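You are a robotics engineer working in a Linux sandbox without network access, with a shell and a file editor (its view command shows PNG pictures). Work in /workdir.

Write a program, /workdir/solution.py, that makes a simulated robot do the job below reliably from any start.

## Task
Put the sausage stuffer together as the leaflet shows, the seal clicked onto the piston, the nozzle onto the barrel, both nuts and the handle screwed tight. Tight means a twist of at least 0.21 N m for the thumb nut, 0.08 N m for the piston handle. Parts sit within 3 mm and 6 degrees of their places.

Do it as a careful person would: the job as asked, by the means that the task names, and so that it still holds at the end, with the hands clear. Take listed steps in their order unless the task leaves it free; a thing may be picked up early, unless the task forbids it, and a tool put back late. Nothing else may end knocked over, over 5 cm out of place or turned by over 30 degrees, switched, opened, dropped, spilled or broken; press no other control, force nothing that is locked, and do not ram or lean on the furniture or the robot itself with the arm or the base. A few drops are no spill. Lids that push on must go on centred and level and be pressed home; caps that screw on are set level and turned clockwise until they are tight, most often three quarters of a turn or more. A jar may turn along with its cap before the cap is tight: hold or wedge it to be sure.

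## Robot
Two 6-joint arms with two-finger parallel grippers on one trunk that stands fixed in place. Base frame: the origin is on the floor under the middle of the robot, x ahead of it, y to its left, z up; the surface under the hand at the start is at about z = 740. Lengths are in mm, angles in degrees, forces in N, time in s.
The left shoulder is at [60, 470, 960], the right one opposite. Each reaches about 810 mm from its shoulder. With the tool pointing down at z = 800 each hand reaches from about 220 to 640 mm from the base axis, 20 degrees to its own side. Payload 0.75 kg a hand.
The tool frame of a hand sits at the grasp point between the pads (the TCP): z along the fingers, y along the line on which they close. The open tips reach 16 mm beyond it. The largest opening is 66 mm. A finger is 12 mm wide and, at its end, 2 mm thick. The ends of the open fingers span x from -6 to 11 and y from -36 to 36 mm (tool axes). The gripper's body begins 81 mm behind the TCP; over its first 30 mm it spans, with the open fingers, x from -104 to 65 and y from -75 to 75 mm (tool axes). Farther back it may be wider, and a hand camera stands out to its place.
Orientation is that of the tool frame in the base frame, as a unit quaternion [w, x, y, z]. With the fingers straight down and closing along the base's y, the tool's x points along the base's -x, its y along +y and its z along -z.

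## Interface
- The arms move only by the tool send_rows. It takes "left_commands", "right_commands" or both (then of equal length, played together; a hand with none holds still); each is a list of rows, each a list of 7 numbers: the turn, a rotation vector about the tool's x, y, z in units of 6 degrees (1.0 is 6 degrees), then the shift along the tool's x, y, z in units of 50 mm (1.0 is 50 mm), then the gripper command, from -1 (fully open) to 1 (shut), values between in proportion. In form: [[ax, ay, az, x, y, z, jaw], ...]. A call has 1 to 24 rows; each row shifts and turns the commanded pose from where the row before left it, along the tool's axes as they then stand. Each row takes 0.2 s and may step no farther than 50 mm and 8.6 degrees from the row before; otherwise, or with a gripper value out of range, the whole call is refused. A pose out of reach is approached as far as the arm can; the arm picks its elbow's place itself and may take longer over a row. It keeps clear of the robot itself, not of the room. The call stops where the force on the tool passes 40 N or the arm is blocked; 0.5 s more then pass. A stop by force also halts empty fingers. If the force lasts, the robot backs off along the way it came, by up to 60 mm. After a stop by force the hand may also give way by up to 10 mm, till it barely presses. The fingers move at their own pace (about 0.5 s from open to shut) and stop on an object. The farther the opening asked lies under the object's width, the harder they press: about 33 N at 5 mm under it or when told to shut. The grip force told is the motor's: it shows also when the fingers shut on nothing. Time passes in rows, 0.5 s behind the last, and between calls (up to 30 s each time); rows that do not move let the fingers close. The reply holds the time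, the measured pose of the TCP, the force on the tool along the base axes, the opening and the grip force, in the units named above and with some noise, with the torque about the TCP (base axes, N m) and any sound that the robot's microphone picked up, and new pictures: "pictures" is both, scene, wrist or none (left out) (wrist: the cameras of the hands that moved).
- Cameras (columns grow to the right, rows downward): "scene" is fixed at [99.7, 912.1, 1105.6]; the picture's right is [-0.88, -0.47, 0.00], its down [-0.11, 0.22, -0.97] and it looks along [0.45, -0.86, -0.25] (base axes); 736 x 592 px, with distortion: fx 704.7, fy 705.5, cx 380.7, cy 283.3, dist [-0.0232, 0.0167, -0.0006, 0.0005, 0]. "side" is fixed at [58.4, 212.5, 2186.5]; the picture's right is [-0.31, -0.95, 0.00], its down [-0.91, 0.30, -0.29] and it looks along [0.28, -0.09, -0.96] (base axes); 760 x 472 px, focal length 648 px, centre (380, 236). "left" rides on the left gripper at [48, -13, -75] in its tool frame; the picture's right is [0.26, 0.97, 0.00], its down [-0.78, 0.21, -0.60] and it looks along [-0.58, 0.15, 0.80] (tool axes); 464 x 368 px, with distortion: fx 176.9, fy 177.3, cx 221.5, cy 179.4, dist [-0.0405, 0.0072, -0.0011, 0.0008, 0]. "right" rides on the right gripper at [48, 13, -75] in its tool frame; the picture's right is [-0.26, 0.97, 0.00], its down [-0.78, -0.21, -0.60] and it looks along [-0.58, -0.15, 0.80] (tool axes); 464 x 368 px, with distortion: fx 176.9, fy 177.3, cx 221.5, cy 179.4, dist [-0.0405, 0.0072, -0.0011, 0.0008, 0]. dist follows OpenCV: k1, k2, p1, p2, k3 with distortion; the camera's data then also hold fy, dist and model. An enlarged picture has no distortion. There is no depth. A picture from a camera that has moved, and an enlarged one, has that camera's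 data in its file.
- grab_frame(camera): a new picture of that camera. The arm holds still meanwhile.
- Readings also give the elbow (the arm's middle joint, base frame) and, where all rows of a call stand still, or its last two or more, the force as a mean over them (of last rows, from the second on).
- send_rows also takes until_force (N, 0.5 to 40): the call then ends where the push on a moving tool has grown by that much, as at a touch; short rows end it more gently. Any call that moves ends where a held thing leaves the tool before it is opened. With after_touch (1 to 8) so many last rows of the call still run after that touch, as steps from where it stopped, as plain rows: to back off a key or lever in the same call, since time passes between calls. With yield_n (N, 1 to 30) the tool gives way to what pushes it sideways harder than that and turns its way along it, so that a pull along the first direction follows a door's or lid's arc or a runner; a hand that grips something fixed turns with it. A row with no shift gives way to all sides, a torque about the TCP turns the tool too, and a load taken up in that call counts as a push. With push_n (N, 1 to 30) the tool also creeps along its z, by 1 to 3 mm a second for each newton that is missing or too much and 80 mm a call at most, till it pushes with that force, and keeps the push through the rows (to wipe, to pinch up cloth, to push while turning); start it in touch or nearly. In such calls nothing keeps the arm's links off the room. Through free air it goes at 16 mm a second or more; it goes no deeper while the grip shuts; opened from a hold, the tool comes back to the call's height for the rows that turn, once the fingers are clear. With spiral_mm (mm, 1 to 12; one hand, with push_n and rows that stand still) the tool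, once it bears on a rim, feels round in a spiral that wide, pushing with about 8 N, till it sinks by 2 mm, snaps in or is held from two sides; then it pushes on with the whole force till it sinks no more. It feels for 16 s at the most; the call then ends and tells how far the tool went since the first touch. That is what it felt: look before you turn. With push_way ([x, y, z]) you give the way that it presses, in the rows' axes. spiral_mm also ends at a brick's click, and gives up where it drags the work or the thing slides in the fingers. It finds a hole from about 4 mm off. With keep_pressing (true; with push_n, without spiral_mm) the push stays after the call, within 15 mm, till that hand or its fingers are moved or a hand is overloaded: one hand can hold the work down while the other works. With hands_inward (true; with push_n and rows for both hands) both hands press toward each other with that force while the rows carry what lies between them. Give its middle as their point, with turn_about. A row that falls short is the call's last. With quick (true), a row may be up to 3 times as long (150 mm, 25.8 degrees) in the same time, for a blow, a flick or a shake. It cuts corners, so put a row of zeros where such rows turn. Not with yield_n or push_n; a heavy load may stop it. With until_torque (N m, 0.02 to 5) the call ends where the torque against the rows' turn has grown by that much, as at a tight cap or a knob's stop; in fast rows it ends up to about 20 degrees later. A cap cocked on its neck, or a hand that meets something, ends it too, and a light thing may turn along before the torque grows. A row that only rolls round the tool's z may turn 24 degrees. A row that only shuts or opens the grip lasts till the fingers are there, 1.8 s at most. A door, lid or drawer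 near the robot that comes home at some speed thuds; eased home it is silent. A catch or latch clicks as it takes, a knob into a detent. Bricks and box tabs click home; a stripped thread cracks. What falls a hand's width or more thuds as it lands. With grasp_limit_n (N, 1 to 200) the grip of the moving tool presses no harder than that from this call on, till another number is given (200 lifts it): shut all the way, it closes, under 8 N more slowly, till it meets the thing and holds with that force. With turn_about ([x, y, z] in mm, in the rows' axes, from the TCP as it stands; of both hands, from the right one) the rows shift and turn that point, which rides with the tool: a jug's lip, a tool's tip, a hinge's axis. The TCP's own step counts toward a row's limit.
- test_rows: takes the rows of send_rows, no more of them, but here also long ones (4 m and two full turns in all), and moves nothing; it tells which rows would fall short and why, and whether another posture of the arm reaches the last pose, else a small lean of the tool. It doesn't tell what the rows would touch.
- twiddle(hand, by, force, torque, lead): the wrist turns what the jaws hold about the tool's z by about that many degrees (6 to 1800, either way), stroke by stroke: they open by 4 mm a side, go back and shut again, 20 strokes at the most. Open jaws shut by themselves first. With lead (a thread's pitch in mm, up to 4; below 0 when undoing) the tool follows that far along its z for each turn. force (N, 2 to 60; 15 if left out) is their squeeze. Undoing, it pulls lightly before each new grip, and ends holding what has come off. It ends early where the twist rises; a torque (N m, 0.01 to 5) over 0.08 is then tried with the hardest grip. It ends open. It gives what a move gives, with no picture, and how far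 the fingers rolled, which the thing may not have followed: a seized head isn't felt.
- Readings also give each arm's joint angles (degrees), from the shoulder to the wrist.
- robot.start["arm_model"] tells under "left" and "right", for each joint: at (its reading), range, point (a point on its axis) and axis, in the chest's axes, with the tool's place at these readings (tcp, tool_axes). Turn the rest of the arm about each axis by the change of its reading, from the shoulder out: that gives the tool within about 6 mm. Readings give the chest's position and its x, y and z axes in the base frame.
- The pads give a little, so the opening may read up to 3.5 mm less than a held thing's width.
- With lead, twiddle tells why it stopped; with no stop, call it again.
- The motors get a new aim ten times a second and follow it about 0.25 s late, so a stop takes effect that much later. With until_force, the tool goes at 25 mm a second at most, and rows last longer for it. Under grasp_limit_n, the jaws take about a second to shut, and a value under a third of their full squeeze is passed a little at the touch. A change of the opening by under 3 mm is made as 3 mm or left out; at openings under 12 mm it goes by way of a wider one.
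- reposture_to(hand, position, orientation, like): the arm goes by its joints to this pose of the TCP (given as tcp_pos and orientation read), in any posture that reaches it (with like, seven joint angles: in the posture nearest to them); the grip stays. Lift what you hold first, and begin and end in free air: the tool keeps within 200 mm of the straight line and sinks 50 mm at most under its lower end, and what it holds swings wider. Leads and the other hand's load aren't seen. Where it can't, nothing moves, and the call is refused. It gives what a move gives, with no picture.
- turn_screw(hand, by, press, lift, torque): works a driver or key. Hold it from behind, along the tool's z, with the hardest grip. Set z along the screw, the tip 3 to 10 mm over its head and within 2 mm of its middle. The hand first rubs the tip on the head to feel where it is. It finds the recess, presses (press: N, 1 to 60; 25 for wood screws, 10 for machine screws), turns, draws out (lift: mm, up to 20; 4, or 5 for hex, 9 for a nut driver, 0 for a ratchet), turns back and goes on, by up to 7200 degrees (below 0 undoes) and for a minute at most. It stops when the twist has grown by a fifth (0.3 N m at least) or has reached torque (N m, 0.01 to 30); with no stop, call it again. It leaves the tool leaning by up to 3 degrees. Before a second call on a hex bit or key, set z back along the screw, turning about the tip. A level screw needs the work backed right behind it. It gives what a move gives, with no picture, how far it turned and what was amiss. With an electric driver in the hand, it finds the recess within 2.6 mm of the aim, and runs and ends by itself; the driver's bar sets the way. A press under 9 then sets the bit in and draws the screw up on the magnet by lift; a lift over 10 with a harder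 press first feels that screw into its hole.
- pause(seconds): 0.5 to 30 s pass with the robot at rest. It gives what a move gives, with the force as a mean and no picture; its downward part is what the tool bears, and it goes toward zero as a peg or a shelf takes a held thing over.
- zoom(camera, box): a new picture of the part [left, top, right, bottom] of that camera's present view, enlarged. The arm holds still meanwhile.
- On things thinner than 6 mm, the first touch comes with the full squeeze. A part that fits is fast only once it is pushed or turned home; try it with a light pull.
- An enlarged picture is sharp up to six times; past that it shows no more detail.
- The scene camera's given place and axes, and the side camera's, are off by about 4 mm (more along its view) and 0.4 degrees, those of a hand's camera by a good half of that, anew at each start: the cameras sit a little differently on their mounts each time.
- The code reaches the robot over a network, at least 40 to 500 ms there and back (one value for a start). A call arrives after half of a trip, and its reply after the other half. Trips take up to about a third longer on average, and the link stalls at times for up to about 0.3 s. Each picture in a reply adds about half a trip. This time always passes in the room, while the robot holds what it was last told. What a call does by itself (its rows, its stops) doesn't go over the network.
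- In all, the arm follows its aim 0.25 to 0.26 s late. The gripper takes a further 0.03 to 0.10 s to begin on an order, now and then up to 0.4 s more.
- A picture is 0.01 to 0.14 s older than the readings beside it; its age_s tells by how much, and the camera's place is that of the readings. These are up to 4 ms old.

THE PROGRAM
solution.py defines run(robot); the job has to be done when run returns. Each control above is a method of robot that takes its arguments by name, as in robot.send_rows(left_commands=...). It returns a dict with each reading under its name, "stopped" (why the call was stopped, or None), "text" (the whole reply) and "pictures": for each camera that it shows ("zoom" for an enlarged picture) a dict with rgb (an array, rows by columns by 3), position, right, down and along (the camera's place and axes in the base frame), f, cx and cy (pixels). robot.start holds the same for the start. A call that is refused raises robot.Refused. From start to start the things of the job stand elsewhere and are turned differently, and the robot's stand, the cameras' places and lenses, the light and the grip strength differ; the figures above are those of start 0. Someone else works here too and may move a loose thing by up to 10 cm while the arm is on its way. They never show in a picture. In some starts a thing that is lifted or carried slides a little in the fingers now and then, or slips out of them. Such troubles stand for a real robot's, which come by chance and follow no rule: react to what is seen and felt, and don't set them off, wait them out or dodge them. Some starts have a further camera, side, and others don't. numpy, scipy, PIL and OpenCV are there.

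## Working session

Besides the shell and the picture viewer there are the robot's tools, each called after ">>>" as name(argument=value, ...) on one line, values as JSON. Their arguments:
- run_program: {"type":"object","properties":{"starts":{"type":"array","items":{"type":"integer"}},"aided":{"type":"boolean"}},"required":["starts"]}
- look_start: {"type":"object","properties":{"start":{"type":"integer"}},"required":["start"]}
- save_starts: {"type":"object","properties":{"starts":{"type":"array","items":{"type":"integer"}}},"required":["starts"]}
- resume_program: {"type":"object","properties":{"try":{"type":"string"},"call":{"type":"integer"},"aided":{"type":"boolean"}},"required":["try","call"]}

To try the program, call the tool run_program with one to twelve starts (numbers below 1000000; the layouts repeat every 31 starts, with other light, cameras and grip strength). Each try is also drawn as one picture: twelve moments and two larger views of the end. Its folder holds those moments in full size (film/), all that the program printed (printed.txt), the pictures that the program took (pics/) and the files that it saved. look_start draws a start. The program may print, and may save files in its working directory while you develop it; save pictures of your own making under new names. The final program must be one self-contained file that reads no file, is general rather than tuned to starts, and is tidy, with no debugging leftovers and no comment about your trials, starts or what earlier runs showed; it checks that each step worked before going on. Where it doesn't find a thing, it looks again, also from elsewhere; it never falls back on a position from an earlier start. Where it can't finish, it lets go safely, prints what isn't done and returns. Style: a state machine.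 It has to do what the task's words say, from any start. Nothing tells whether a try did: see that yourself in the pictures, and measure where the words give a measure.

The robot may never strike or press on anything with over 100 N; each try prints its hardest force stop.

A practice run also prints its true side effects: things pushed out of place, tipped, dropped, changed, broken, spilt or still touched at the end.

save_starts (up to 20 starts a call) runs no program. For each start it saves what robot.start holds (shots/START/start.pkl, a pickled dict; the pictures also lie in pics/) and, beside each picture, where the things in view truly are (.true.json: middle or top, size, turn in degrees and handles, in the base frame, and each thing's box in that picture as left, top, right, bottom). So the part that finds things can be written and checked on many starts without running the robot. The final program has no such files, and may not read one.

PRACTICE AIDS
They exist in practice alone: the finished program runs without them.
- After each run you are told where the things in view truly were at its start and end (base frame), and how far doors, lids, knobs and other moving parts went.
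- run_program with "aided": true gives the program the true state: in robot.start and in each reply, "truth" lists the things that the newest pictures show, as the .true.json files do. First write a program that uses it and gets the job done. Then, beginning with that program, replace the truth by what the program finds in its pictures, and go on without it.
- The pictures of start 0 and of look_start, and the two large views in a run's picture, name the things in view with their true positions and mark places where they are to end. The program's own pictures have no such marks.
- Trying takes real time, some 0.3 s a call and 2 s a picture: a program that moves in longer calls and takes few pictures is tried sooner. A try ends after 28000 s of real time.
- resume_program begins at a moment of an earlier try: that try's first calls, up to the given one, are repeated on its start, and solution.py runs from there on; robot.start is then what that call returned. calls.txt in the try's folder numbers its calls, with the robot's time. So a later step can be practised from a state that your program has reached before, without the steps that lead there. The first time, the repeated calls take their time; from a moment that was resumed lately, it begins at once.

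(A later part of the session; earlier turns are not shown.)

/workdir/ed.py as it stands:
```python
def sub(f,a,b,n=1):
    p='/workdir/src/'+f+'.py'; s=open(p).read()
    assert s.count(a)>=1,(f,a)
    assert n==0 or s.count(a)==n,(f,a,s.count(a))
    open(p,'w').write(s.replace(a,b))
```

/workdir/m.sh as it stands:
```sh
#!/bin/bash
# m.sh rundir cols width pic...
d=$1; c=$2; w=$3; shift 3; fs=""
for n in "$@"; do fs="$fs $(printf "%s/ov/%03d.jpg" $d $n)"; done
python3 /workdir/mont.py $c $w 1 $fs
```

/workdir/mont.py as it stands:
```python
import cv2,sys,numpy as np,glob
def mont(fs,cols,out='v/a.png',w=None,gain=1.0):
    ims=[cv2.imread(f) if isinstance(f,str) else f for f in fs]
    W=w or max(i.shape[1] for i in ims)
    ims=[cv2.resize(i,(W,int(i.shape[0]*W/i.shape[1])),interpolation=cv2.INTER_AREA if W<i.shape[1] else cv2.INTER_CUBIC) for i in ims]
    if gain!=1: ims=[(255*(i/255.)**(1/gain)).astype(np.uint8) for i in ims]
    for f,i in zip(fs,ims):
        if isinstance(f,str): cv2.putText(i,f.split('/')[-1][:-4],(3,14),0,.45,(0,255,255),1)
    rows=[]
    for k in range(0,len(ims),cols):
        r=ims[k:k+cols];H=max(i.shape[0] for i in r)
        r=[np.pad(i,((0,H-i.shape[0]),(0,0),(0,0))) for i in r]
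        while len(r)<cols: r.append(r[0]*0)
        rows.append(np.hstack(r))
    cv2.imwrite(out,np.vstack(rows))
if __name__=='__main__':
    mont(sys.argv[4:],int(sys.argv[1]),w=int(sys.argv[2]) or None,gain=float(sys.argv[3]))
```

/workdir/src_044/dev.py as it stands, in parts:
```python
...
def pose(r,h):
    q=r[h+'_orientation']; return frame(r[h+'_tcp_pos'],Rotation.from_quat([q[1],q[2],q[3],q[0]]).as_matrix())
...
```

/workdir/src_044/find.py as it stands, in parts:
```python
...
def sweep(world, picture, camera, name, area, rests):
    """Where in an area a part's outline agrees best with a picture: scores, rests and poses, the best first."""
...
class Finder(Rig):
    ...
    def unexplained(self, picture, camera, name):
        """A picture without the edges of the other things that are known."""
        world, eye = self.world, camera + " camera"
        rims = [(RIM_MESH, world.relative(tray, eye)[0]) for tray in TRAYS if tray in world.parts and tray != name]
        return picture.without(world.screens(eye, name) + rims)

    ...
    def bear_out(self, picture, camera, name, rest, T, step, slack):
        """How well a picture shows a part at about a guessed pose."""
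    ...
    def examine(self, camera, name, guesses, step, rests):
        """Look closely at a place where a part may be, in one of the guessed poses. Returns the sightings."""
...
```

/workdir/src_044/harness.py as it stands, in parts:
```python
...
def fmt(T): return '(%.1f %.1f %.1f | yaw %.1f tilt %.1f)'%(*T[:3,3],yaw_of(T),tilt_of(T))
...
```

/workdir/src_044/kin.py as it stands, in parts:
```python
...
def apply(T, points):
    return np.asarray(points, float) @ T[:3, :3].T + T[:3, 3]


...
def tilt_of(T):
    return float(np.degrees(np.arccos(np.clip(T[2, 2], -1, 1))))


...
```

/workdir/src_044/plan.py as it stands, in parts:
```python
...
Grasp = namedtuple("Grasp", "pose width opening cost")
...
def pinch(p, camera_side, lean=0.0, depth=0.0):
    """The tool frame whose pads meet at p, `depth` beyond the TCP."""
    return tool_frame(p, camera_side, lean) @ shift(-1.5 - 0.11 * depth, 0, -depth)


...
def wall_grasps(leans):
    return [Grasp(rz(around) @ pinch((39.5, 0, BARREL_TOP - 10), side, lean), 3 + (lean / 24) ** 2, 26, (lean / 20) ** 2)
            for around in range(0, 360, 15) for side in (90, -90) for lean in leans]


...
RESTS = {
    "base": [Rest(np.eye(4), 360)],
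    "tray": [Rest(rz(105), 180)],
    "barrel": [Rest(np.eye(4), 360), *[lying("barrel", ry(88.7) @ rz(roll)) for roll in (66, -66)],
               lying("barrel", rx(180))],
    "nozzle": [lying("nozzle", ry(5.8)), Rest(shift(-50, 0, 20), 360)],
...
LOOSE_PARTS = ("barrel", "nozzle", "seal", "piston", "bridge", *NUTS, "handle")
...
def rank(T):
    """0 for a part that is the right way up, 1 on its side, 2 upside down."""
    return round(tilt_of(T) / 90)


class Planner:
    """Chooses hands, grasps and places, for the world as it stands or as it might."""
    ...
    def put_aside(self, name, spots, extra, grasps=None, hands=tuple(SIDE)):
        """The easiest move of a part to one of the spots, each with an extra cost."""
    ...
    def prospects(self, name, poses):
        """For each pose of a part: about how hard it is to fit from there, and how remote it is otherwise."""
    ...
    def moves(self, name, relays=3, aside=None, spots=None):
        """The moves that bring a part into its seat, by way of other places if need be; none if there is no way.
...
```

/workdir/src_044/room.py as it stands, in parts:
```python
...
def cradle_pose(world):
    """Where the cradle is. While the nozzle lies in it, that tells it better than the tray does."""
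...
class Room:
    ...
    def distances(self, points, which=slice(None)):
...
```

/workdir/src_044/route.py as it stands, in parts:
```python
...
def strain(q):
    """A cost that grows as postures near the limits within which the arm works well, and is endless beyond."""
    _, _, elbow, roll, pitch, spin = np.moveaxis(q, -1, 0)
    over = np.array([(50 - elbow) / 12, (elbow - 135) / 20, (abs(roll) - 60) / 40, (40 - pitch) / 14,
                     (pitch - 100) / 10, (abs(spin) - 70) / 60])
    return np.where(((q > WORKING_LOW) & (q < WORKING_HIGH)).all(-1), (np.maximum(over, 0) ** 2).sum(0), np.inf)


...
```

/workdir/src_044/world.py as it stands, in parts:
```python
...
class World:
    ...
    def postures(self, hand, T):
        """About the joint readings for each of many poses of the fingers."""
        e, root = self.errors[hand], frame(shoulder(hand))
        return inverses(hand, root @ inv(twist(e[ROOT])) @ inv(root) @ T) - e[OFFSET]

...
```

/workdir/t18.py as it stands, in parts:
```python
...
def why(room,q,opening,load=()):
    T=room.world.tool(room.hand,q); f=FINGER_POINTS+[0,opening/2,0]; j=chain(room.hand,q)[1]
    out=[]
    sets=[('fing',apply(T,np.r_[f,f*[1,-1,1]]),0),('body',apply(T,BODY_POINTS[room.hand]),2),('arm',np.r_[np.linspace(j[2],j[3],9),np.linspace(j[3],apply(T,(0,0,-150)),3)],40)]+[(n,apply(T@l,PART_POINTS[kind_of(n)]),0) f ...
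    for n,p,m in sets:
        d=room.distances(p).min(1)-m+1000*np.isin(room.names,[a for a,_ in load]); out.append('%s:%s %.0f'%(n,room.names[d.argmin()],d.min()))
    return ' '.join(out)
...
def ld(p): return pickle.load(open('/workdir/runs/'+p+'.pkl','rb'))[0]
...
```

```bash
cd /workdir && ls -d runs/*_start* | wc -l; grep -H "^TROUBLE.*slipped" runs/*/log.txt | cut -c1-150; grep -H "^trouble.*slipped" runs/*/printed.txt | wc -l; for d in runs/03[3-9]_* runs/04*; do tail -1 $d/printed.txt; done | sort | uniq -c
```

```text
112
runs/039_start33/log.txt:TROUBLE NUT Dropped('the first nut slipped out of the left hand') call 425
runs/039_start6/log.txt:TROUBLE NOZZLE Dropped('the nozzle slipped out of the left hand') call 202
runs/039_start7/log.txt:TROUBLE NOZZLE Dropped('the nozzle slipped out of the left hand') call 123
runs/041_start12/log.txt:TROUBLE SEAL Dropped('the seal slipped out of the right hand') call 136
runs/041_start13/log.txt:TROUBLE NUT Dropped('the second nut slipped out of the right hand') call 465
runs/041_start13/log.txt:TROUBLE NUT Dropped('the second nut slipped out of the right hand') call 487
runs/041_start29/log.txt:TROUBLE BARREL Dropped('the barrel slipped out of the left hand') call 489
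runs/044_start47/log.txt:TROUBLE BRIDGE Dropped('the bridge slipped out of the right hand') call 282
runs/044_start59/log.txt:TROUBLE SEAL Dropped('the seal slipped out of the right hand') call 179
runs/045_start62/log.txt:TROUBLE NUT Dropped('the first nut slipped out of the left hand') call 457
runs/045_start74/log.txt:TROUBLE NOZZLE Dropped('the nozzle slipped out of the left hand') call 165
11
     14 not done: barrel, nozzle, seal, piston, bridge, first nut, second nut, handle
      3 not done: bridge, first nut, second nut, handle
      1 not done: first nut, second nut, handle
      4 not done: handle
      5 not done: nozzle, seal, piston, bridge, first nut, second nut, handle
      2 not done: piston, bridge, first nut, second nut, handle
      6 not done: seal, piston, bridge, first nut, second nut, handle
      1 not done: second nut, handle
     37 the stuffer is together
```

```bash
cd /workdir && for f in $(grep -l "^TROUBLE.*slipped" runs/*/log.txt); do echo $f; grep -v "^  pic" $f | grep -B3 -A3 "^TROUBLE.*slipped" | grep -v "^SAVED\|^STATE" | cut -c1-190; grep -A60 "^TROUBLE.*slipped" $f | grep RECOVERED | head -1; done
```

```text
runs/039_start33/log.txt
 REACH first nut left cost 5.2 lean 0 (235.7 348.7 744.0 | yaw 43.6 tilt 0.1) to (376.1 15.8 904.2 | yaw 134.0 tilt 0.1) call 408
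  gripped tool (234.6 348.8 764.1 | yaw 13.3 tilt 179.5) open 27.1 F [ 1.4 -0.2  0.2] M [ 0.01  0.02 -0.02] call 422
  call 425 send_rows stopped in row 18 (left hand): the held thing left the tool; the commanded pose is now the measured one stopped in row 18 (left hand): the held thing left the tool; the 
TROUBLE NUT Dropped('the first nut slipped out of the left hand') call 425
   at run > go > fit_screw > bring > carry_on > arrive > go_near > go > travel > follow > play
runs/039_start6/log.txt
 REACH nozzle left cost 0.2 lean 0 (314.6 116.0 764.0 | yaw 174.8 tilt 0.1) to (358.5 1.6 781.0 | yaw 72.7 tilt 0.1) call 187
  gripped tool (270.2 120.2 768.5 | yaw 174.4 tilt 179.9) open 17.8 F [-0.4 -0.6  2.9] M [-0.05 -0.04 -0.01] call 199
  call 202 send_rows stopped in row 9 (left hand): the held thing left the tool; the commanded pose is now the measured one stopped in row 9 (left hand): the held thing left the tool; the co
TROUBLE NOZZLE Dropped('the nozzle slipped out of the left hand') call 202
   at run > go > fit_nozzle > bring > carry_on > arrive > go_near > go > travel > follow > play
runs/039_start7/log.txt
 REACH nozzle left cost 0.9 lean 33 (438.9 235.9 764.0 | yaw 178.1 tilt 0.0) to (412.8 -16.0 781.0 | yaw 30.1 tilt 15.1) call 110
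  gripped tool (387.3 237.1 767.1 | yaw -10.2 tilt 146.9) open 18.3 F [-0.9  1.1  1. ] M [-0.03 -0.02 -0.02] call 120
  call 123 send_rows stopped in row 7 (left hand): the held thing left the tool; the commanded pose is now the measured one heard: thud / stopped in row 7 (left hand): the held thing left th
TROUBLE NOZZLE Dropped('the nozzle slipped out of the left hand') call 123
   at run > go > fit_nozzle > bring > carry_on > arrive > go_near > go > travel > follow > play
runs/041_start12/log.txt
 REACH seal right cost 3.2 lean 44 (460.3 -197.7 744.0 | yaw -0.3 tilt 0.1) to (453.6 -319.0 761.1 | yaw 114.0 tilt 0.1) call 123
  gripped tool (461.3 -166.3 764.0 | yaw -10.3 tilt 136.2) open 6.2 F [1.1 1.5 0. ] M [0.02 0.05 0.01] call 135
  call 136 send_rows stopped in row 6 (right hand): the held thing left the tool; the commanded pose is now the measured one stopped in row 6 (right hand): the held thing left the tool; the 
TROUBLE SEAL Dropped('the seal slipped out of the right hand') call 136
   at run > go > fit_seal > bring > fetch > take > withdraw > _follow > follow > play
 RECOVERED SEAL seal(464.2 -198.5 744.0 | yaw -1.1 tilt 0.1)
runs/041_start13/log.txt
 REACH second nut right cost 5.0 lean 0 (299.7 -529.5 744.0 | yaw -5.0 tilt 0.0) to (442.7 -124.5 904.3 | yaw 8.4 tilt 0.1) call 449
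  gripped tool (300.3 -528.7 769.2 | yaw 145.5 tilt 179.6) open 26.9 F [-0.8  0.2  0.7] M [ 0.05  0.04 -0.03] call 462
  call 465 send_rows stopped in row 7 (right hand): the held thing left the tool; the commanded pose is now the measured one stopped in row 7 (right hand): the held thing left the tool; the 
TROUBLE NUT Dropped('the second nut slipped out of the right hand') call 465
   at run > go > fit_screw > bring > carry_on > arrive > go_near > go > travel > _follow > follow > play
--
 REACH second nut right cost 1.6 lean 0 (366.0 -505.5 744.0 | yaw 24.9 tilt 0.0) to (442.7 -124.6 904.3 | yaw -51.6 tilt 0.1) call 474
  gripped tool (366.4 -505.5 769.1 | yaw -124.8 tilt 179.8) open 27.0 F [ 0.4 -0.8  5.7] M [-0.03  0.08  0.  ] call 484
  call 487 send_rows stopped in row 10 (right hand): the held thing left the tool; the commanded pose is now the measured one stopped in row 10 (right hand): the held thing left the tool; th
TROUBLE NUT Dropped('the second nut slipped out of the right hand') call 487
   at run > go > fit_screw > bring > carry_on > arrive > go_near > go > travel > _follow > follow > play
 RECOVERED NUT second nut(366.0 -505.5 744.0 | yaw 24.9 tilt 0.0)
runs/041_start29/log.txt
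 REACH barrel left cost 7.1 lean 45 (596.6 182.3 744.0 | yaw 176.7 tilt 0.3) to (433.3 -147.5 759.0 | yaw 85.5 tilt 0.2) call 472
  gripped tool (571.1 212.9 845.2 | yaw -138.2 tilt 135.3) open 6.8 F [-0.3 -0.9  0.8] M [-0.07  0.33  0.03] call 485
  call 489 send_rows stopped in row 7 (left hand): the held thing left the tool; the commanded pose is now the measured one heard: thud / stopped in row 7 (left hand): the held thing left th
TROUBLE BARREL Dropped('the barrel slipped out of the left hand') call 489
   at run > go > fit_barrel > bring > carry_on > arrive > go_near > go > travel > _follow > follow > play
runs/044_start47/log.txt
 REACH bridge right cost 5.7 lean 45 (461.1 -295.3 743.9 | yaw -2.3 tilt 0.1) to (449.6 101.9 890.2 | yaw -60.3 tilt 0.2) call 268
  gripped tool (460.5 -318.9 766.1 | yaw -92.5 tilt 135.1) open 33.4 F [ 0.1  0.1 -0. ] M [-0.16  0.   -0.04] call 281
  call 282 send_rows stopped in row 6 (right hand): the held thing left the tool; the commanded pose is now the measured one stopped in row 6 (right hand): the held thing left the tool; the 
TROUBLE BRIDGE Dropped('the bridge slipped out of the right hand') call 282
   at run > go > fit_bridge > bring > fetch > take > withdraw > _follow > follow > play
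 RECOVERED BRIDGE bridge(461.8 -297.3 743.9 | yaw -3.1 tilt 0.2)
runs/044_start59/log.txt
 REACH seal right cost 3.7 lean 44 (531.5 -147.9 744.0 | yaw 1.4 tilt 0.1) to (538.5 -296.0 761.1 | yaw 33.5 tilt 0.0) call 156
  gripped tool (497.9 -141.2 765.5 | yaw 72.1 tilt 135.5) open 6.2 F [-3.  -2.8 10. ] M [-0.54  0.3   0.07] call 176
  call 179 send_rows stopped in row 8 (right hand): the held thing left the tool; the commanded pose is now the measured one stopped in row 8 (right hand): the held thing left the tool; the 
TROUBLE SEAL Dropped('the seal slipped out of the right hand') call 179
   at run > go > fit_seal > bring > carry_on > arrive > go_near > go > travel > _follow > follow > play
 RECOVERED SEAL seal(522.6 -139.5 744.0 | yaw 0.7 tilt 0.1)
runs/045_start62/log.txt
 REACH first nut left cost 1.3 lean 0 (448.3 360.6 743.8 | yaw -6.5 tilt 0.1) to (330.4 12.1 904.0 | yaw 39.2 tilt 0.1) call 440
  gripped tool (448.8 359.5 768.9 | yaw 143.1 tilt 179.5) open 26.8 F [-0.2  0.5  0.3] M [ 0.04  0.01 -0.02] call 454
  call 457 send_rows stopped in row 7 (left hand): the held thing left the tool; the commanded pose is now the measured one stopped in row 7 (left hand): the held thing left the tool; the co
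TROUBLE NUT Dropped('the first nut slipped out of the left hand') call 457
   at run > go > fit_screw > bring > carry_on > arrive > go_near > go > travel > _follow > follow > play
 RECOVERED NUT first nut(464.5 306.2 744.0 | yaw 10.4 tilt 0.0)
runs/045_start74/log.txt
 REACH nozzle left cost 0.6 lean 15 (369.6 323.3 764.0 | yaw 171.1 tilt 0.1) to (327.1 22.9 780.9 | yaw 80.9 tilt 15.0) call 152
  gripped tool (325.1 330.0 768.9 | yaw 170.8 tilt 164.9) open 17.0 F [ 1.4 -1.1  0.1] M [ 0.03 -0.01 -0.05] call 162
  call 165 send_rows stopped in row 7 (left hand): the held thing left the tool; the commanded pose is now the measured one stopped in row 7 (left hand): the held thing left the tool; the co
TROUBLE NOZZLE Dropped('the nozzle slipped out of the left hand') call 165
   at run > go > fit_nozzle > bring > carry_on > arrive > go_near > go > travel > _follow > follow > play
 RECOVERED NOZZLE nozzle(402.6 219.8 756.4 | yaw 127.9 tilt 6.3)
```

```bash
cd /workdir && grep -A45 "^TROUBLE NOZZLE Dropped" runs/045_start68/log.txt | cut -c1-190; cat > t41.py <<'E'
from t18 import *
j=ld('045_start68/state_141'); W=j.world; P=Planner(W); n='nozzle'; T=W.pose(n)
print('cradle',fmt(cradle_pose(W)),'tray',fmt(W.pose('left tray')))
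for g in GRASPS[n][::9]:
    X=T@g.pose; f=FINGER_POINTS+[0,g.width/2,0]; room=P.rooms['left']; d=room.distances(apply(X,np.r_[f,f*[1,-1,1]])).min(1)+1000*(room.names=='nozzle'); print(room.names[d.argmin()],d.min().round(1))
E
python3 t41.py
```

```text
TROUBLE NOZZLE Dropped('the nozzle was let fall') call 125
   at run > go > fit_nozzle > bring > carry_on > arrive > go_near > go > travel > _follow
SAVED 125 at call 125
STATE RECOVER clock 213 real 291
  pic 108 scene f=2023: base 0.82 n968 s0.1 w1 -0.5 -0.3 -0.3 -0.0 0.0 -0.0
  pic 109 sweep left nozzle f=403 step 5.5 0.4s: 1.22 (355 150); 1.00 (261 104); 0.82 (452 34)
  pic 110 sweep left nozzle f=925 step 4.8 0.2s: 1.78 (352 149); 1.49 (259 103); 0.76 (349 93)
  pic 111 try left nozzle tilt6 level f=925 score 1.16 n153 s1.3 (354.1 146.8 762.8 | yaw -148.8 tilt 5.7)
  pic 112 try left nozzle tilt6 lean f=925 score 1.18 n176 s1.4 (354.2 146.8 760.3 | yaw -148.8 tilt 3.9)
  pic 113 try left nozzle tilt0 level f=925 score 1.16 n178 s1.7 (353.8 146.6 760.2 | yaw -148.7 tilt 0.0)
  pic 114 try left nozzle tilt0 lean f=925 score 1.16 n178 s1.2 (353.8 146.6 759.9 | yaw -148.7 tilt 0.4)
  pic 115 try left nozzle tilt0 level f=925 score 1.16 n178 s1.8 (353.8 146.6 760.2 | yaw -148.7 tilt 0.0)
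  pic 116 try left nozzle tilt0 lean f=925 score 1.16 n177 s1.4 (353.9 146.6 760.0 | yaw -148.7 tilt 0.7)
  pic 117 try left nozzle tilt0 level f=925 score 0.38 n203 s1.9 (264.8 103.6 764.8 | yaw 23.0 tilt 0.0)
  pic 118 try left nozzle tilt0 lean f=925 score 0.38 n169 s1.9 (264.5 103.3 762.5 | yaw 22.8 tilt 2.8)
  pic 119 try left nozzle tilt6 level f=925 score 1.16 n153 s1.1 (354.1 146.7 762.9 | yaw -148.7 tilt 5.7)
  pic 120 try left nozzle tilt6 lean f=925 score 1.18 n176 s1.2 (354.1 146.8 760.3 | yaw -148.7 tilt 3.9)
  pic 121 try left nozzle tilt6 level f=925 score 0.25 n199 s1.2 (258.2 101.2 761.9 | yaw 20.4 tilt 5.8)
  pic 122 try left nozzle tilt6 lean f=925 score 0.28 n199 s1.2 (258.0 101.1 761.0 | yaw 20.4 tilt 4.0)
  pic 123 right f=1054: seal 0.92 n507 s0.7 w6 0.7 -0.5 -0.3 0.2 -0.1 0.0
  pic 124 right f=734: piston* 0.67 n524 s1.6 w1 -1.0 1.3 2.9 -0.1 0.1 0.3
  pic 125 right f=672: bridge 0.91 n298 s0.6 w1 0.2 -0.1 -0.9 0.0 -0.2 0.0
  pic 126 left f=1047: first nut 1.01 n100 s0.8 w4 0.2 1.3 -0.2 0.1 -0.0 0.0
  pic 127 right f=1012: second nut 0.90 n89 s1.6 w1 0.1 0.6 -0.3 -0.0 0.1 -0.0
  pic 128 right f=902: handle 0.68 n237 s1.7 w7 1.2 2.2 0.0 0.1 0.0 0.0
 RECOVERED NOZZLE nozzle(353.7 146.1 763.9 | yaw -148.7 tilt 0.0)
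SAVED 141 at call 141
STATE NOZZLE clock 229 real 322
TROUBLE NOZZLE OutOfReach("the nozzle can't be brought to its place") call 141
   at run > go > fit_nozzle > bring > fetch
SAVED 141 at call 141
STATE RECOVER clock 229 real 323
  pic 129 scene f=2023: base 0.82 n971 s0.1 w1 -0.4 -0.3 -0.2 -0.0 -0.0 -0.0
  pic 130 sweep left nozzle f=399 step 5.6 1.2s: 1.34 (356 147); 0.89 (262 107); 0.69 (238 311)
  pic 131 sweep left nozzle f=872 step 4.9 0.1s: 1.86 (353 146); 1.24 (271 89); 0.20 (250 162)
  pic 132 try left nozzle tilt6 level f=872 score 1.03 n172 s0.7 (354.1 147.5 762.8 | yaw -147.7 tilt 5.8)
  pic 133 try left nozzle tilt6 lean f=872 score 1.09 n171 s0.9 (354.6 147.1 760.5 | yaw -148.7 tilt 1.9)
  pic 134 try left nozzle tilt0 level f=872 score 1.08 n173 s1.5 (354.0 146.8 761.0 | yaw -149.2 tilt 0.1)
  pic 135 try left nozzle tilt0 lean f=872 score 1.08 n172 s1.3 (354.4 146.9 760.7 | yaw -149.0 tilt 1.2)
  pic 136 try left nozzle tilt6 level f=872 score 1.03 n170 s0.8 (354.1 147.4 762.8 | yaw -147.7 tilt 5.8)
  pic 137 try left nozzle tilt6 lean f=872 score 1.08 n171 s1.1 (354.6 147.1 760.5 | yaw -148.7 tilt 1.9)
  pic 138 try left nozzle tilt0 level f=872 score 1.08 n173 s1.5 (354.0 146.8 761.0 | yaw -149.2 tilt 0.1)
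  pic 139 try left nozzle tilt0 lean f=872 score 1.08 n172 s1.3 (354.4 147.0 760.6 | yaw -148.9 tilt 1.6)
  pic 140 right f=1041: seal 0.92 n498 s0.8 w1 0.4 0.1 -1.0 0.1 -0.0 -0.1
  pic 141 right f=734: piston* 0.83 n524 s1.0 w2 0.1 0.8 2.2 0.1 0.0 -0.4
  pic 142 right f=672: bridge 0.91 n298 s0.6 w1 0.2 -0.1 -1.0 -0.0 -0.1 0.0
cradle (321.8 113.3 763.9 | yaw 174.1 tilt 0.5) tray (337.2 187.2 740.1 | yaw 174.1 tilt 0.5)
cradle -3.6
cradle -3.4
cradle -2.2
cradle -3.2
cradle -4.0
cradle -3.4
cradle -3.6
cradle -3.6
cradle -3.8
cradle -2.5
cradle -3.5
cradle -3.2
cradle -3.2
cradle -3.7
```

```bash
cd /workdir && ./m.sh runs/045_start68 2 700 109 113
```

```text
(no output)
```

View /workdir/v/a.png

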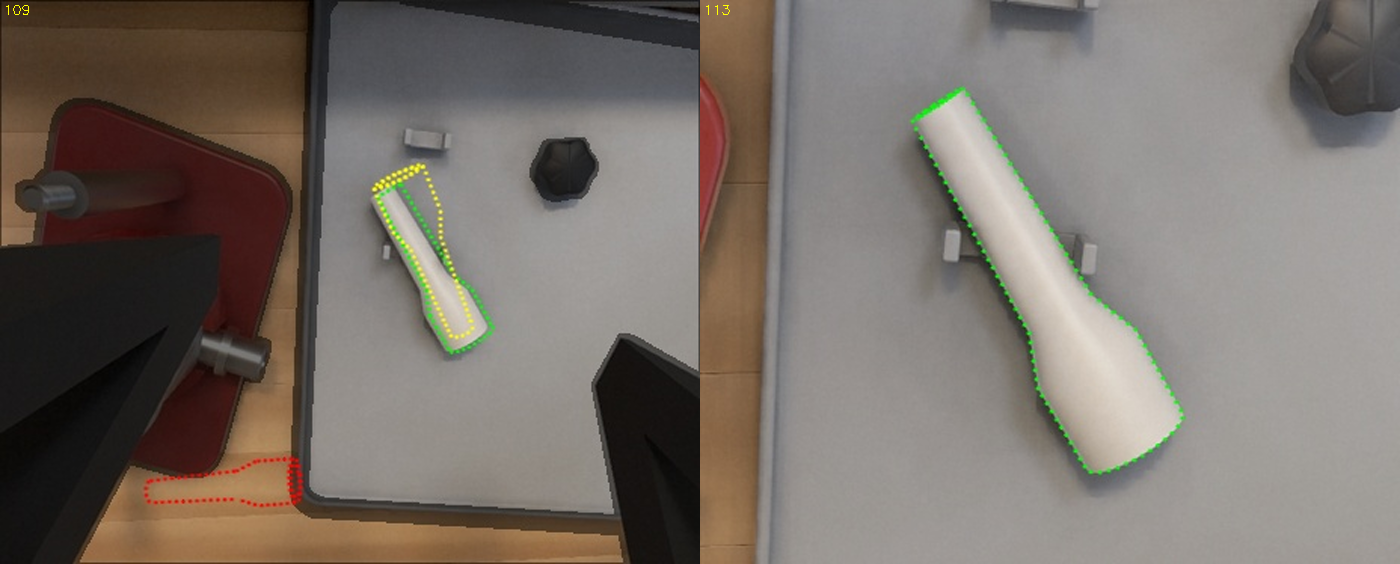

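```bash
cd /workdir && cat > t42.py <<'E'
from t18 import *
j=ld('045_start64/state_561'); W=j.world; n='second nut'
print({p:fmt(W.pose(p)) for p in W.parts})
o=Planner.put_aside
def pa(s,name,spots,extra,*a,**k):
    t=time.time(); m=o(s,name,spots,extra,*a,**k); print('  put_aside from',fmt(s.world.pose(name)),'n',np.isfinite(extra).sum(),'->',m and (round(m.cost,1),m.hand,fmt(m.way[-1]),'lean %.0f'%(180-tilt_of(s.world.pose(name)@m.grasp.pose))),'%.1fs'%(time.time()-t)); return m
Planner.put_aside=pa
print(Planner(W).moves(n))
E
python3 t42.py
```

```text
{'base': '(392.1 -49.3 740.1 | yaw -155.0 tilt 0.0)', 'left tray': '(336.3 306.3 739.9 | yaw 178.8 tilt 0.2)', 'nozzle': '(341.9 -73.0 781.1 | yaw -154.5 tilt 15.0)', 'first nut': '(360.4 18.7 904.0 | yaw 36.5 tilt 0.1)', 'right tray': '(325.3 -393.6 739.8 | yaw 179.8 tilt 0.2)', 'piston': '(391.6 -49.1 762.3 | yaw 68.1 tilt 0.0)', 'bridge': '(392.6 -49.1 889.1 | yaw -155.0 tilt 1.8)', 'seal': '(391.6 -49.1 770.5 | yaw 88.0 tilt 0.0)', 'handle': '(297.7 -190.7 740.0 | yaw 79.7 tilt 0.1)', 'barrel': '(391.9 -49.3 758.9 | yaw -154.6 tilt 0.0)', 'second nut': '(440.7 -337.9 763.7 | yaw 9.7 tilt 180.0)'}
  put_aside from (440.7 -337.9 763.7 | yaw 9.7 tilt 180.0) n 867 -> None 0.1s
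  put_aside from (440.7 -337.9 763.7 | yaw 9.7 tilt 180.0) n 0 -> None 0.0s
  put_aside from (440.7 -337.9 763.7 | yaw 9.7 tilt 180.0) n 0 -> None 0.0s
  put_aside from (440.7 -337.9 763.7 | yaw 9.7 tilt 180.0) n 0 -> None 0.0s
  put_aside from (440.7 -337.9 763.7 | yaw 9.7 tilt 180.0) n 2940 -> None 0.1s
  put_aside from (440.7 -337.9 763.7 | yaw 9.7 tilt 180.0) n 0 -> None 0.0s
[]
```

```bash
cd /workdir && python3 - <<'E'
from ed import sub
sub('plan','''    "barrel": wall_grasps((-45, 45)), "nozzle": [], "bridge": [],
''','''    "barrel": wall_grasps((-45, 45)), "bridge": [],
    "nozzle": [Grasp(rx(roll) @ pinch((x, 0, 0), side, lean, 10), width, width + 16, 1 + (roll / 25) ** 2)
               for x, width in ((14, 30), (64, 17.5), (80, 16.5)) for roll in (-20, 0, 20)
               for side in (0, 180) for lean in (-25, 0, 25)],
''')
sub('plan','''        rests = np.array([rest.pose for rest in RESTS[kind][:2 if any_way_up or rank(world.pose(name)) == 2 else 1]
                          if kind != "nozzle" or tilt_of(rest.pose)])
''','''        rests = np.array([rest.pose for rest in RESTS[kind][:1 if kind == "nozzle" else 2]])
        if not any_way_up:
            rests = rests[-1:] if rank(world.pose(name)) == 2 else rests[:1]
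''')
sub('find','''    def examine(self, camera, name, guesses, step, rests):''','''    def examine(self, camera, name, guesses, step, rests, slacks):''')
sub('find','''        sightings = [self.bear_out(picture, camera, name, rest, T, step, slack) for rest, T in guesses
                     for slack in ((LEVEL,) if kind in ("base", "tray") else (LEVEL, LEANING))]
''','''        sightings = [self.bear_out(picture, camera, name, rest, T, step, slack) for rest, T in guesses for slack in slacks]
''')
sub('find','''            found, step = sweep(world, self.unexplained(picture, camera, name), camera, name, area, rests)
''','''            slacks = [LEVEL] * (name != "nozzle" or not any_way_up) + [LEANING] * (name in LOOSE_PARTS)
            found, step = sweep(world, self.unexplained(picture, camera, name), camera, name, area, rests)
''')
sub('find','''self.examine(camera, name, guesses, step, rests)''','''self.examine(camera, name, guesses, step, rests, slacks)''')
E
python3 t42.py | tail -8 | cut -c1-200; sed -i "s#045_start64/state_561#045_start68/state_141#; s#n='second nut'#n='nozzle'#" t42.py; python3 t42.py | cut -c1-200 | head -5; cat src/drag.py
```

```text
{'base': '(392.1 -49.3 740.1 | yaw -155.0 tilt 0.0)', 'left tray': '(336.3 306.3 739.9 | yaw 178.8 tilt 0.2)', 'nozzle': '(341.9 -73.0 781.1 | yaw -154.5 tilt 15.0)', 'first nut': '(360.4 18.7 904.0 |
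  put_aside from (440.7 -337.9 763.7 | yaw 9.7 tilt 180.0) n 0 -> None 0.0s
  put_aside from (440.7 -337.9 763.7 | yaw 9.7 tilt 180.0) n 0 -> None 0.0s
  put_aside from (440.7 -337.9 763.7 | yaw 9.7 tilt 180.0) n 0 -> None 0.0s
  put_aside from (440.7 -337.9 763.7 | yaw 9.7 tilt 180.0) n 0 -> None 0.0s
  put_aside from (440.7 -337.9 763.7 | yaw 9.7 tilt 180.0) n 2582 -> None 0.3s
  put_aside from (440.7 -337.9 763.7 | yaw 9.7 tilt 180.0) n 0 -> None 0.0s
[]
{'base': '(336.1 -45.4 740.1 | yaw 69.8 tilt 0.1)', 'left tray': '(337.2 187.2 740.1 | yaw 174.1 tilt 0.5)', 'barrel': '(336.1 -44.8 759.2 | yaw 69.6 tilt 0.1)', 'first nut': '(256.4 201.1 744.0 | yaw
  put_aside from (353.7 146.1 763.9 | yaw -148.7 tilt 0.0) n 960 -> (np.float64(1.2), 'left', '(451.4 55.6 761.6 | yaw 92.0 tilt 5.8)', 'lean 0') 0.1s
[Move(cost=np.float64(7.169888252646591), hand='left', grasp=Grasp(pose=array([[ 1. ,  0. ,  0. , 11.4],
       [ 0. , -1. , -0. ,  0. ],
       [ 0. ,  0. , -1. , 10. ],
from plan import *

# ------------------------------------------------------- placing the base

Drag = namedtuple("Drag", "move post blockers")
DRAG_COST, DRAG_STEP, DRAG_STEPS, UNREACHABLE = 4.0, 15.0, 12, 1000.0
PIVOT_ARM = 160.0   # drawn sideways by a post, the base turns about a point this far from that post
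BASE_RIM = np.concatenate([oblong(62.5, 100, 19.5, 3), *[[(x, y), (-x, -y)] for x, y in
                           ((62.5, 0), (62.5, 40), (62.5, -40), (0, 100))]]) @ [1, 1j]


class Chart:
    """Distances to the things in a room, at one height, for points given as complex numbers."""

    def __init__(self, room, height, only=None, ignore=()):
        x, y = np.meshgrid(np.arange(0, 800, 5.0), np.arange(-500, 500, 5.0), indexing="ij")
        ignore = [*ignore, *[name for name in room.names if only is not None and name not in only]]
        self.grid = room.gaps(np.c_[x.ravel(), y.ravel(), np.full(x.size, height)], ignore).reshape(x.shape)

    def __call__(self, z):
        i, j = np.rint(z.real / 5).astype(int), np.rint(z.imag / 5).astype(int) + 100
        return self.grid[np.clip(i, 0, len(self.grid) - 1), np.clip(j, 0, self.grid.shape[1] - 1)]


def level_pose(middle, facing):
    return shift(middle.real, middle.imag, TABLE) @ rz(np.degrees(np.angle(facing)))


def dragged(middle, facing, post, step):
    """The base's middle and facing (complex) after a post at `post` along its y was moved by a small step."""
    moved = middle + 1j * post * facing + step
    facing = facing * np.exp(-1j * np.sign(post) * (step / facing).real / PIVOT_ARM)
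    return moved - 1j * post * facing, facing


class Siting:
    """Finds where the base should stand for the arms to reach all of it, and how to drag it there."""

    def __init__(self, world):
        self.world, self.planner = world, Planner(world)
        self.todo = [name for name in LOOSE_PARTS if not is_mounted(world, name)]
        room, B = self.planner.rooms["left"], world.pose("base")
        self.start = complex(*B[:2, 3]), complex(*B[:2, 0])
        fixed = ["table", *[name for name, _ in world.group("base")]]
        self.small = [name for name in self.todo if kind_of(name) in ("nut", "handle")]
        self.walls = Chart(room, TABLE + 9, ignore=fixed + self.small)
        self.walls.grid = np.minimum(self.walls.grid, np.arange(0, 800, 5.0)[:, None] - work_area(world)[0][0] + 15)
        self.movable = {name: Chart(room, TABLE + 9, only=[name]) for name in self.small}
        self.headroom = Chart(room, TABLE + CUP_FLOOR + OUTLET_Z, ignore=fixed + ["barrel", "nozzle"])
        self.takers = {name: [hand for hand in SIDE if self.planner.take(name, GRASPS[kind_of(name)], [hand])]
                       for name in self.small}

    def rim(self, chart, middle, facing):
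        return chart(middle[..., None] + facing[..., None] * BASE_RIM).min(-1)

    def overhead(self, hand, z, height):
        """The strain of an upright tool over points."""
        T = np.tile(np.eye(4), (len(z), 1, 1))
        outward = z - complex(*shoulder(hand)[:2])
        T[:, 0, 3], T[:, 2, 3] = abs(outward), height
        return strain(self.world.postures(hand, frame(shoulder(hand) * [1, 1, 0]) @ rz(-45 * SIDE[hand]) @ T
                                          @ tool_frame((0, 0, 0), 180)))

    def screw_cost(self, name, z, height):
        return np.min([self.overhead(hand, z, height) + RELAY_COST * (hand not in self.takers[name])
                       for hand in SIDE], 0)

    def rough_cost(self, middle, facing):
        """About how hard the rest of the job would be with the base there."""
        cost = sum((np.maximum(abs(middle - complex(*shoulder(hand)[:2])) - 640, 0) / 35) ** 2 for hand in SIDE)
        if "handle" in self.todo:
            cost += self.screw_cost("handle", middle, TABLE + 250)
        nuts = [nut for nut in NUTS if nut in self.todo]
        cost += np.min([sum((self.screw_cost(nut, middle + 1j * y * facing, TABLE + 210) for nut, y in zip(nuts, posts)),
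                            np.zeros(len(middle))) for posts in ((POST_Y, -POST_Y), (-POST_Y, POST_Y))], 0)
        if "nozzle" in self.todo:
            line = middle[:, None] + facing[:, None] * np.array([80, 105, 130, 160, 190])
            cost += (np.maximum(28 - (self.headroom(line) + [0, 0, -4, 4, 6]).min(1), 0) / 3.5) ** 2
            cost += (np.maximum(abs(line[:, 2] - complex(*shoulder("left")[:2])) - 620, 0) / 35) ** 2
        return cost

    def candidates(self):
        """Ways of up to three drags: rough cost, end pose, and the first drag's post, step and length."""
        middle, facing = (np.array([z]) for z in self.start)
        least = min(7.0, self.rim(self.walls, middle, facing)[0] - 1)
        spent, first, hit = np.zeros(1), np.zeros((1, 3), complex), np.zeros((1, len(self.small)), bool)
        found = [(self.rough_cost(middle, facing), spent, middle, facing, first)]
        posts, steps = (a.ravel() for a in np.meshgrid([POST_Y, -POST_Y], DRAG_STEP * np.exp(np.arange(24) * 1j * np.pi / 12)))
        for depth in range(3):
            k, j = np.divmod(np.arange(len(middle) * len(posts)), len(posts))
            m, f, h, reached = middle[k], facing[k], hit[k], []
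            for n in range(1, DRAG_STEPS + 1):
                m, f = dragged(m, f, posts[j], steps[j])
                arms = np.min([abs(m + 1j * posts[j] * f - complex(*shoulder(hand)[:2])) for hand in SIDE], 0)
                ok = (self.rim(self.walls, m, f) > least) & (arms < 700)
                m, f, k, j, h = m[ok], f[ok], k[ok], j[ok], h[ok]
                for i, name in enumerate(self.small):
                    h[:, i] |= self.rim(self.movable[name], m, f) < 12
                cost = spent[k] + DRAG_COST + n * 0.12 + RELAY_COST * (h.sum(1) - hit[k].sum(1))
                how = first[k] if depth else np.c_[posts[j], steps[j], np.full(len(j), n)]
                reached.append((cost, m, f, how, h.copy()))
            spent, middle, facing, first, hit = (np.concatenate(column) for column in zip(*reached))
            order = np.argsort(spent)
            cells = np.rint(np.c_[middle.real / 10, middle.imag / 10, np.angle(facing) / 0.17]) @ [1, 1e3, 1e6]
            keep = order[np.unique(cells[order], return_index=True)[1]]
            cost = spent[keep] + self.rough_cost(middle[keep], facing[keep])
            found.append((cost, spent[keep], middle[keep], facing[keep], first[keep]))
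            keep = keep[np.argsort(np.minimum(cost, spent[keep] + 25) + RANDOM.uniform(0, 12, len(keep)))[:400]]
            spent, middle, facing, first, hit = spent[keep], middle[keep], facing[keep], first[keep], hit[keep]
        return [np.concatenate(column) for column in zip(*found)]

    def true_cost(self, B, limit):
        """The cost of fitting all the rest with the base at B; endless if it is over the limit."""
        world, total = self.world.imagine("base", B), 0.0
        for name in self.todo:
            joint, seat = JOINTS[kind_of(name)], free_seats(world, name)[0]
            if name != "seal":
                moves = Planner(world).moves(name, 3 if name in self.small or rank(world.pose(name)) else 1)
                total += sum(move.cost for move in moves) if moves else UNREACHABLE
                if total > limit:
                    return np.inf
                if moves:
                    seat = inv(world.pose(joint.target)) @ moves[-1].way[-1]
            world = world.imagine(name, seat, joint.target)
        return total

    def drag(self, post, step, count):
        """A drag with its hand and grasp and the small parts that lie in its way, or None."""
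        track = [self.start]
        for _ in range(count):
            track.append(dragged(*track[-1], post, step))
        middle, facing = np.array(track[1:]).T
        blockers = [name for name in self.small if self.rim(self.movable[name], middle, facing).min() < 12]
        world = self.world
        for name in blockers:
            world = world.imagine(name, shift(z=-1000))
        way = [level_pose(*pose) for pose in track[1:]]
        aim = shift(step.real * 4, step.imag * 4) @ way[-1]
        grasps = [g._replace(cost=RANDOM.uniform(0, 1)) for g in post_grasps(post)
                  if apply(aim @ g.pose, GRIPPER_CORNERS)[:, 0].min() > 195]
        move = Planner(world).choose("base", [way], grasps, TRAYS)
        return move and Drag(move, post, blockers)

    def plan(self):
        """The base's best place and the first drag towards it (None if it is there)."""
        rough, spent, middle, facing, first = self.candidates()
        best, tried, drags = (np.inf, None, None), [], {}
        for k in [0, *np.argsort(rough)[:4000]]:
            if len(tried) > (8 if best[0] < UNREACHABLE else 40) or spent[k] > best[0]:
                break
            if not np.isfinite(rough[k]) or any(abs(middle[k] - m) + 90 * abs(facing[k] - f) < 35 for m, f in tried):
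                continue
            how = first[k][0].real, first[k][1], int(first[k][2].real)
            if k and how not in drags:
                drags[how] = self.drag(*how) if len(drags) < 60 else None
            if not k or drags[how]:
                tried.append((middle[k], facing[k]))
                cost = spent[k] + (drags[how].move.cost / 2 if k else 0)
                cost += self.true_cost(level_pose(middle[k], facing[k]), best[0] - cost)
                if cost < best[0]:
                    best = cost, level_pose(middle[k], facing[k]), drags.get(how)
        return best
```

```bash
cd /workdir && cat > t43.py <<'E'
from t18 import *
j=ld('045_start64/state_561'); W=j.world; n='second nut'; P=Planner(W); at=W.pose(n)
spots=P.spots(n); on,rem=P.prospects(n,np.r_[spots,[at]]); print(len(spots),np.percentile(rem[:-1],[0,10,50,90]),rem[-1])
extra=np.where(rem<rem[-1]-4,rem,np.inf)[:-1]
o=P.clearance; C=Counter()
def cl(hand,poses,opening,load=(),mating=(),least=40.0,floor=1.0):
    r=o(hand,poses,opening,load,mating,least,floor); C[hand,bool(load),r>1]+=1
    if load and C[hand,True,False]%40==1: print(hand,fmt(poses[0]),r,why(P.rooms[hand],W.postures(hand,poses[0]),opening,load))
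    return r
P.clearance=cl
print(P.put_aside(n,spots,extra),C)
order=np.argsort(extra)[:250]; print(spots[order,:3,3].mean(0),spots[order,:3,3].std(0))
E
python3 t43.py | cut -c1-200
```

```text
3266 [60.   60.   67.27 90.16] 90.0
right (229.6 -323.3 755.8 | yaw -133.8 tilt 82.6) -169.302490234375 fing:table -43 body:table -79 arm:table -51 second nut:table -1
right (346.7 -387.0 758.6 | yaw 9.3 tilt 97.4) -108.22119140625 fing:table -28 body:table -51 arm:handle -25 second nut:table -1
right (348.8 -386.3 759.9 | yaw -153.5 tilt 90.0) -129.009765625 fing:table -33 body:table -60 arm:handle -34 second nut:table -2
right (222.9 -359.7 757.2 | yaw 22.3 tilt 90.0) -140.82470703125 fing:table -36 body:robot -115 arm:robot -69 second nut:table -2
right (385.6 -379.8 763.4 | yaw 160.0 tilt 110.7) -31.298583984375 fing:table -9 body:table -26 arm:right tray 28 second nut:table -2
right (284.7 -281.2 758.5 | yaw -142.5 tilt 90.0) -112.9541015625 fing:table -29 body:table -60 arm:robot -54 second nut:table -1
right (265.6 -492.8 759.9 | yaw 30.8 tilt 90.0) -129.009765625 fing:table -34 body:table -61 arm:robot -57 second nut:table -1
right (329.4 -296.2 760.1 | yaw -139.2 tilt 104.5) -73.71337890625 fing:table -19 body:table -39 arm:table 14 second nut:table -1
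right (282.9 -435.3 758.6 | yaw -175.1 tilt 97.4) -108.22119140625 fing:table -28 body:table -51 arm:handle -24 second nut:table -2
right (303.8 -323.3 758.5 | yaw -149.0 tilt 90.0) -112.9541015625 fing:table -29 body:table -60 arm:table -27 second nut:table -1
right (376.6 -436.3 758.5 | yaw -162.5 tilt 90.0) -112.9541015625 fing:table -29 body:table -60 arm:right tray -31 second nut:table -2
right (396.4 -433.2 758.5 | yaw -178.0 tilt 90.0) -112.9541015625 fing:table -29 body:table -60 arm:right tray -30 second nut:table -2
right (354.4 -230.2 757.2 | yaw -135.2 tilt 97.4) -112.808837890625 fing:table -29 body:table -53 arm:right tray -8 second nut:table -2
right (221.9 -159.9 754.7 | yaw -45.9 tilt 105.0) -43.25801086425781 fing:robot -43 body:robot -93 arm:robot -82 second nut:table -1
right (303.4 -290.7 758.5 | yaw -142.4 tilt 90.0) -112.9541015625 fing:table -29 body:table -60 arm:robot -39 second nut:table -1
right (401.4 -438.5 758.7 | yaw 41.2 tilt 103.0) -66.449951171875 fing:table -17 body:table -64 arm:table 12 second nut:table -1
right (382.5 -424.7 758.5 | yaw -176.1 tilt 90.0) -112.9541015625 fing:table -29 body:table -60 arm:right tray -31 second nut:table -2
right (227.7 -329.4 758.7 | yaw 57.2 tilt 103.0) -66.449951171875 fing:table -17 body:table -64 arm:table 8 second nut:table -1
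right (442.0 -417.9 764.0 | yaw -69.7 tilt 105.0) 0.181396484375 fing:right tray -0 body:clutter -27 arm:clutter -11 second nut:table -2
None Counter({('right', True, False): 756, ('right', False, False): 79, ('right', False, True): 63})
[ 326.45 -371.66  758.08] [67.74 92.45  1.24]
```

```bash
cd /workdir && python3 - <<'E'
from ed import sub
sub('plan','''        """The strain of poses of a hand, and more for those that leave the arm nothing in reserve
        or are like one that it has lately failed to get to."""
        q = self.world.postures(hand, poses)
        cost = strain(q) + (np.fmax(42 - q[..., 2], 0) / 3) ** 2
''','''        """The strain of poses of a hand, and more for those that leave the arm nothing in reserve
        or are like one that it has lately failed to get to. It is endless for those in the table."""
        q = self.world.postures(hand, poses)
        lowest = (poses[..., 2, :3] @ GRIPPER_CORNERS.T).min(-1) + poses[..., 2, 3]
        cost = np.where(lowest > TABLE, strain(q) + (np.fmax(42 - q[..., 2], 0) / 3) ** 2, np.inf)
''')
sub('plan','''        grasps = [g for g in grasps if apply(at @ g.pose, GRIPPER_CORNERS)[:, 2].min() > TABLE]
''','')
E
sed -i "s#045_start68/state_141#045_start64/state_561#; s#n='nozzle'#n='second nut'#" t42.py; python3 t42.py | grep put_aside | cut -c1-200; grep -n "def strain" -A14 src/kin.py
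```

```text
  put_aside from (440.7 -337.9 763.7 | yaw 9.7 tilt 180.0) n 0 -> None 0.0s
  put_aside from (440.7 -337.9 763.7 | yaw 9.7 tilt 180.0) n 0 -> None 0.0s
  put_aside from (440.7 -337.9 763.7 | yaw 9.7 tilt 180.0) n 0 -> None 0.0s
  put_aside from (440.7 -337.9 763.7 | yaw 9.7 tilt 180.0) n 0 -> None 0.0s
  put_aside from (440.7 -337.9 763.7 | yaw 9.7 tilt 180.0) n 2582 -> None 0.1s
  put_aside from (440.7 -337.9 763.7 | yaw 9.7 tilt 180.0) n 0 -> None 0.0s
```

```bash
cd /workdir && sed -i 's/%40==1/%8==1/' t43.py; python3 t43.py | cut -c1-200; cat src/route.py
```

```text
3266 [60.   60.   67.27 90.16] 90.0
right (414.0 -283.1 766.9 | yaw 171.0 tilt 127.8) -7.478515625 fing:table -2 body:base 12 arm:bridge 25 second nut:table -1
right (402.6 -452.8 766.9 | yaw 159.3 tilt 127.8) -7.49267578125 fing:table -1 body:table 15 arm:table 74 second nut:table -2
right (335.2 -340.9 763.6 | yaw -155.2 tilt 127.8) -7.9228515625 fing:table -2 body:right tray -0 arm:clutter 36 second nut:table -1
None Counter({('right', True, False): 24, ('right', False, False): 5, ('right', False, True): 2})
[ 326.45 -371.66  758.08] [67.74 92.45  1.24]
from room import *

# ------------------------------------------------------ postures and routes

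WORKING_LOW = np.array([-75, -75, 27, -120, 16, -158])
WORKING_HIGH = np.array([125, 66, 160, 120, 118, 158])


def strain(q):
    """A cost that grows as postures near the limits within which the arm works well, and is endless beyond."""
    _, _, elbow, roll, pitch, spin = np.moveaxis(q, -1, 0)
    over = np.array([(50 - elbow) / 12, (elbow - 135) / 20, (abs(roll) - 60) / 40, (40 - pitch) / 14,
                     (pitch - 100) / 10, (abs(spin) - 70) / 60])
    return np.where(((q > WORKING_LOW) & (q < WORKING_HIGH)).all(-1), (np.maximum(over, 0) ** 2).sum(0), np.inf)


def lifted(hand, q, rise):
    """The posture with the tool that much higher, drawn in towards the shoulder as far as needed."""
    T = forward(hand, q)
    inward = heading(bearing(shoulder(hand) - T[:3, 3]))
    for back in range(0, 260, 20):
        high = inverse(hand, frame(rise * UP + back * inward) @ T, q)
        if high is not None and high[2] > min(q[2], 35) - 1:
            return high if high[4] < JOINT_HIGH[4] - 4 and abs(high - q)[3:].max() < 120 else None
    return None


def between(hand, a, b):
    """Postures from a to b, some 25 mm apart, with the tool's tilt changing evenly."""
    A, B = forward(hand, a), forward(hand, b)
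    count = int(max(abs(b - a) / [3, 3, 4, 6, 6, 7])) + 1
    path = []
    for s in np.arange(1, count + 1) / count:
        q = a + s * (b - a)
        T = forward(hand, q)
        up = T[:3, :3] @ ((1 - s) * A[2, :3] + s * B[2, :3])
        level = inverse(hand, about(apply(T, (0, 0, -WRIST_TO_TCP)), swing(up, UP)) @ T, q)
        path.append((q, level))
    steps = np.diff([a] + [q if level is None else level for q, level in path], axis=0)
    even = abs(steps).max() < 14 and all(level is not None and 12 < level[4] < 122 and abs(level).max() < 170
                                         for _, level in path)
    return [level if even else q for q, level in path]


def route(room, start, goal, opening, load=()):
    """A joint path that keeps clear of everything, or None."""
    hand, known = room.hand, {}

    def clearance(q):
        key = tuple(q.round(2))
        if key not in known:
            known[key] = room.clearance(q, opening, load)
        return known[key]

    def free(path):
        """Near a tight start or goal less room will do."""
        for q in sorted(path, key=lambda q: hash(q[1])):
            T = forward(hand, q)
            if clearance(q) < min(margin, *[spare - 2.5 + max(0.15 * (gap(T, end)[0] - alongside), -1)
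                                            for end, spare in ends]):
                return False
        return True

    def paced(path):
        """The path with shorter steps where it is tight."""
        return [a + (b - a) * share for a, b in zip([start, *path], path)
                for share in ((0.5, 1) if min(clearance(a), clearance(b)) < 15 else (1,))]

    ends = [(forward(hand, q), clearance(q)) for q in (start, goal)]
    for margin, alongside, patience in ((28, 0, 25), (12, 0, 90), (10, 100, 90)):
        firsts, lasts = [(0, start)], [(0, goal)]
        for rise in (40, 90, 150, 220, 300):
            for found, q in ((firsts, start), (lasts, goal)):
                high = lifted(hand, q, rise)
                if high is not None and free(between(hand, q, high)):
                    found.append((rise, high))
        options = [(up + down, [a, b]) for up, a in firsts for down, b in lasts]
        for share in (0.5, 0.0, 1.0):
            for fold in (85, 105):
                via = start + share * (goal - start)
                via[1:5] = 65 - fold, fold, 0, 100
                options += [(cost + 600, [a, via, b]) for cost, (a, b) in options[:len(firsts) * len(lasts)]]
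        for _, vias in sorted(options, key=lambda option: option[0])[:patience]:
            stops = [start, *vias, goal]
            legs = [between(hand, a, b) for a, b in zip(stops, stops[1:]) if a is not b]
            if all(free(leg) for leg in legs):
                return paced([q for leg in legs for q in leg])
    return None


def viewpoints(hand, target, ranges, slants):
    """Tool frames from which the hand's camera sees a point; `slants` pairs its elevation with the tool's lean."""
    home, found = bearing(shoulder(hand) - target), []
    for distance in ranges:
        for side in home + np.arange(-100, 101, 25):
            for height, lean in slants:
                T = tool_frame((0, 0, 0), side - 10 * SIDE[hand], lean)
                eye = apply(frame(target) @ rz(side) @ ry(-height), (distance, 0, 0))
                found.append(frame(eye - (T @ CAMERA_MOUNT[hand])[:3, 3]) @ T)
    found = np.array(found)
    return found[(strain(inverses(hand, found)) < 3) & (found[:, 0, 3] > 170)]
```

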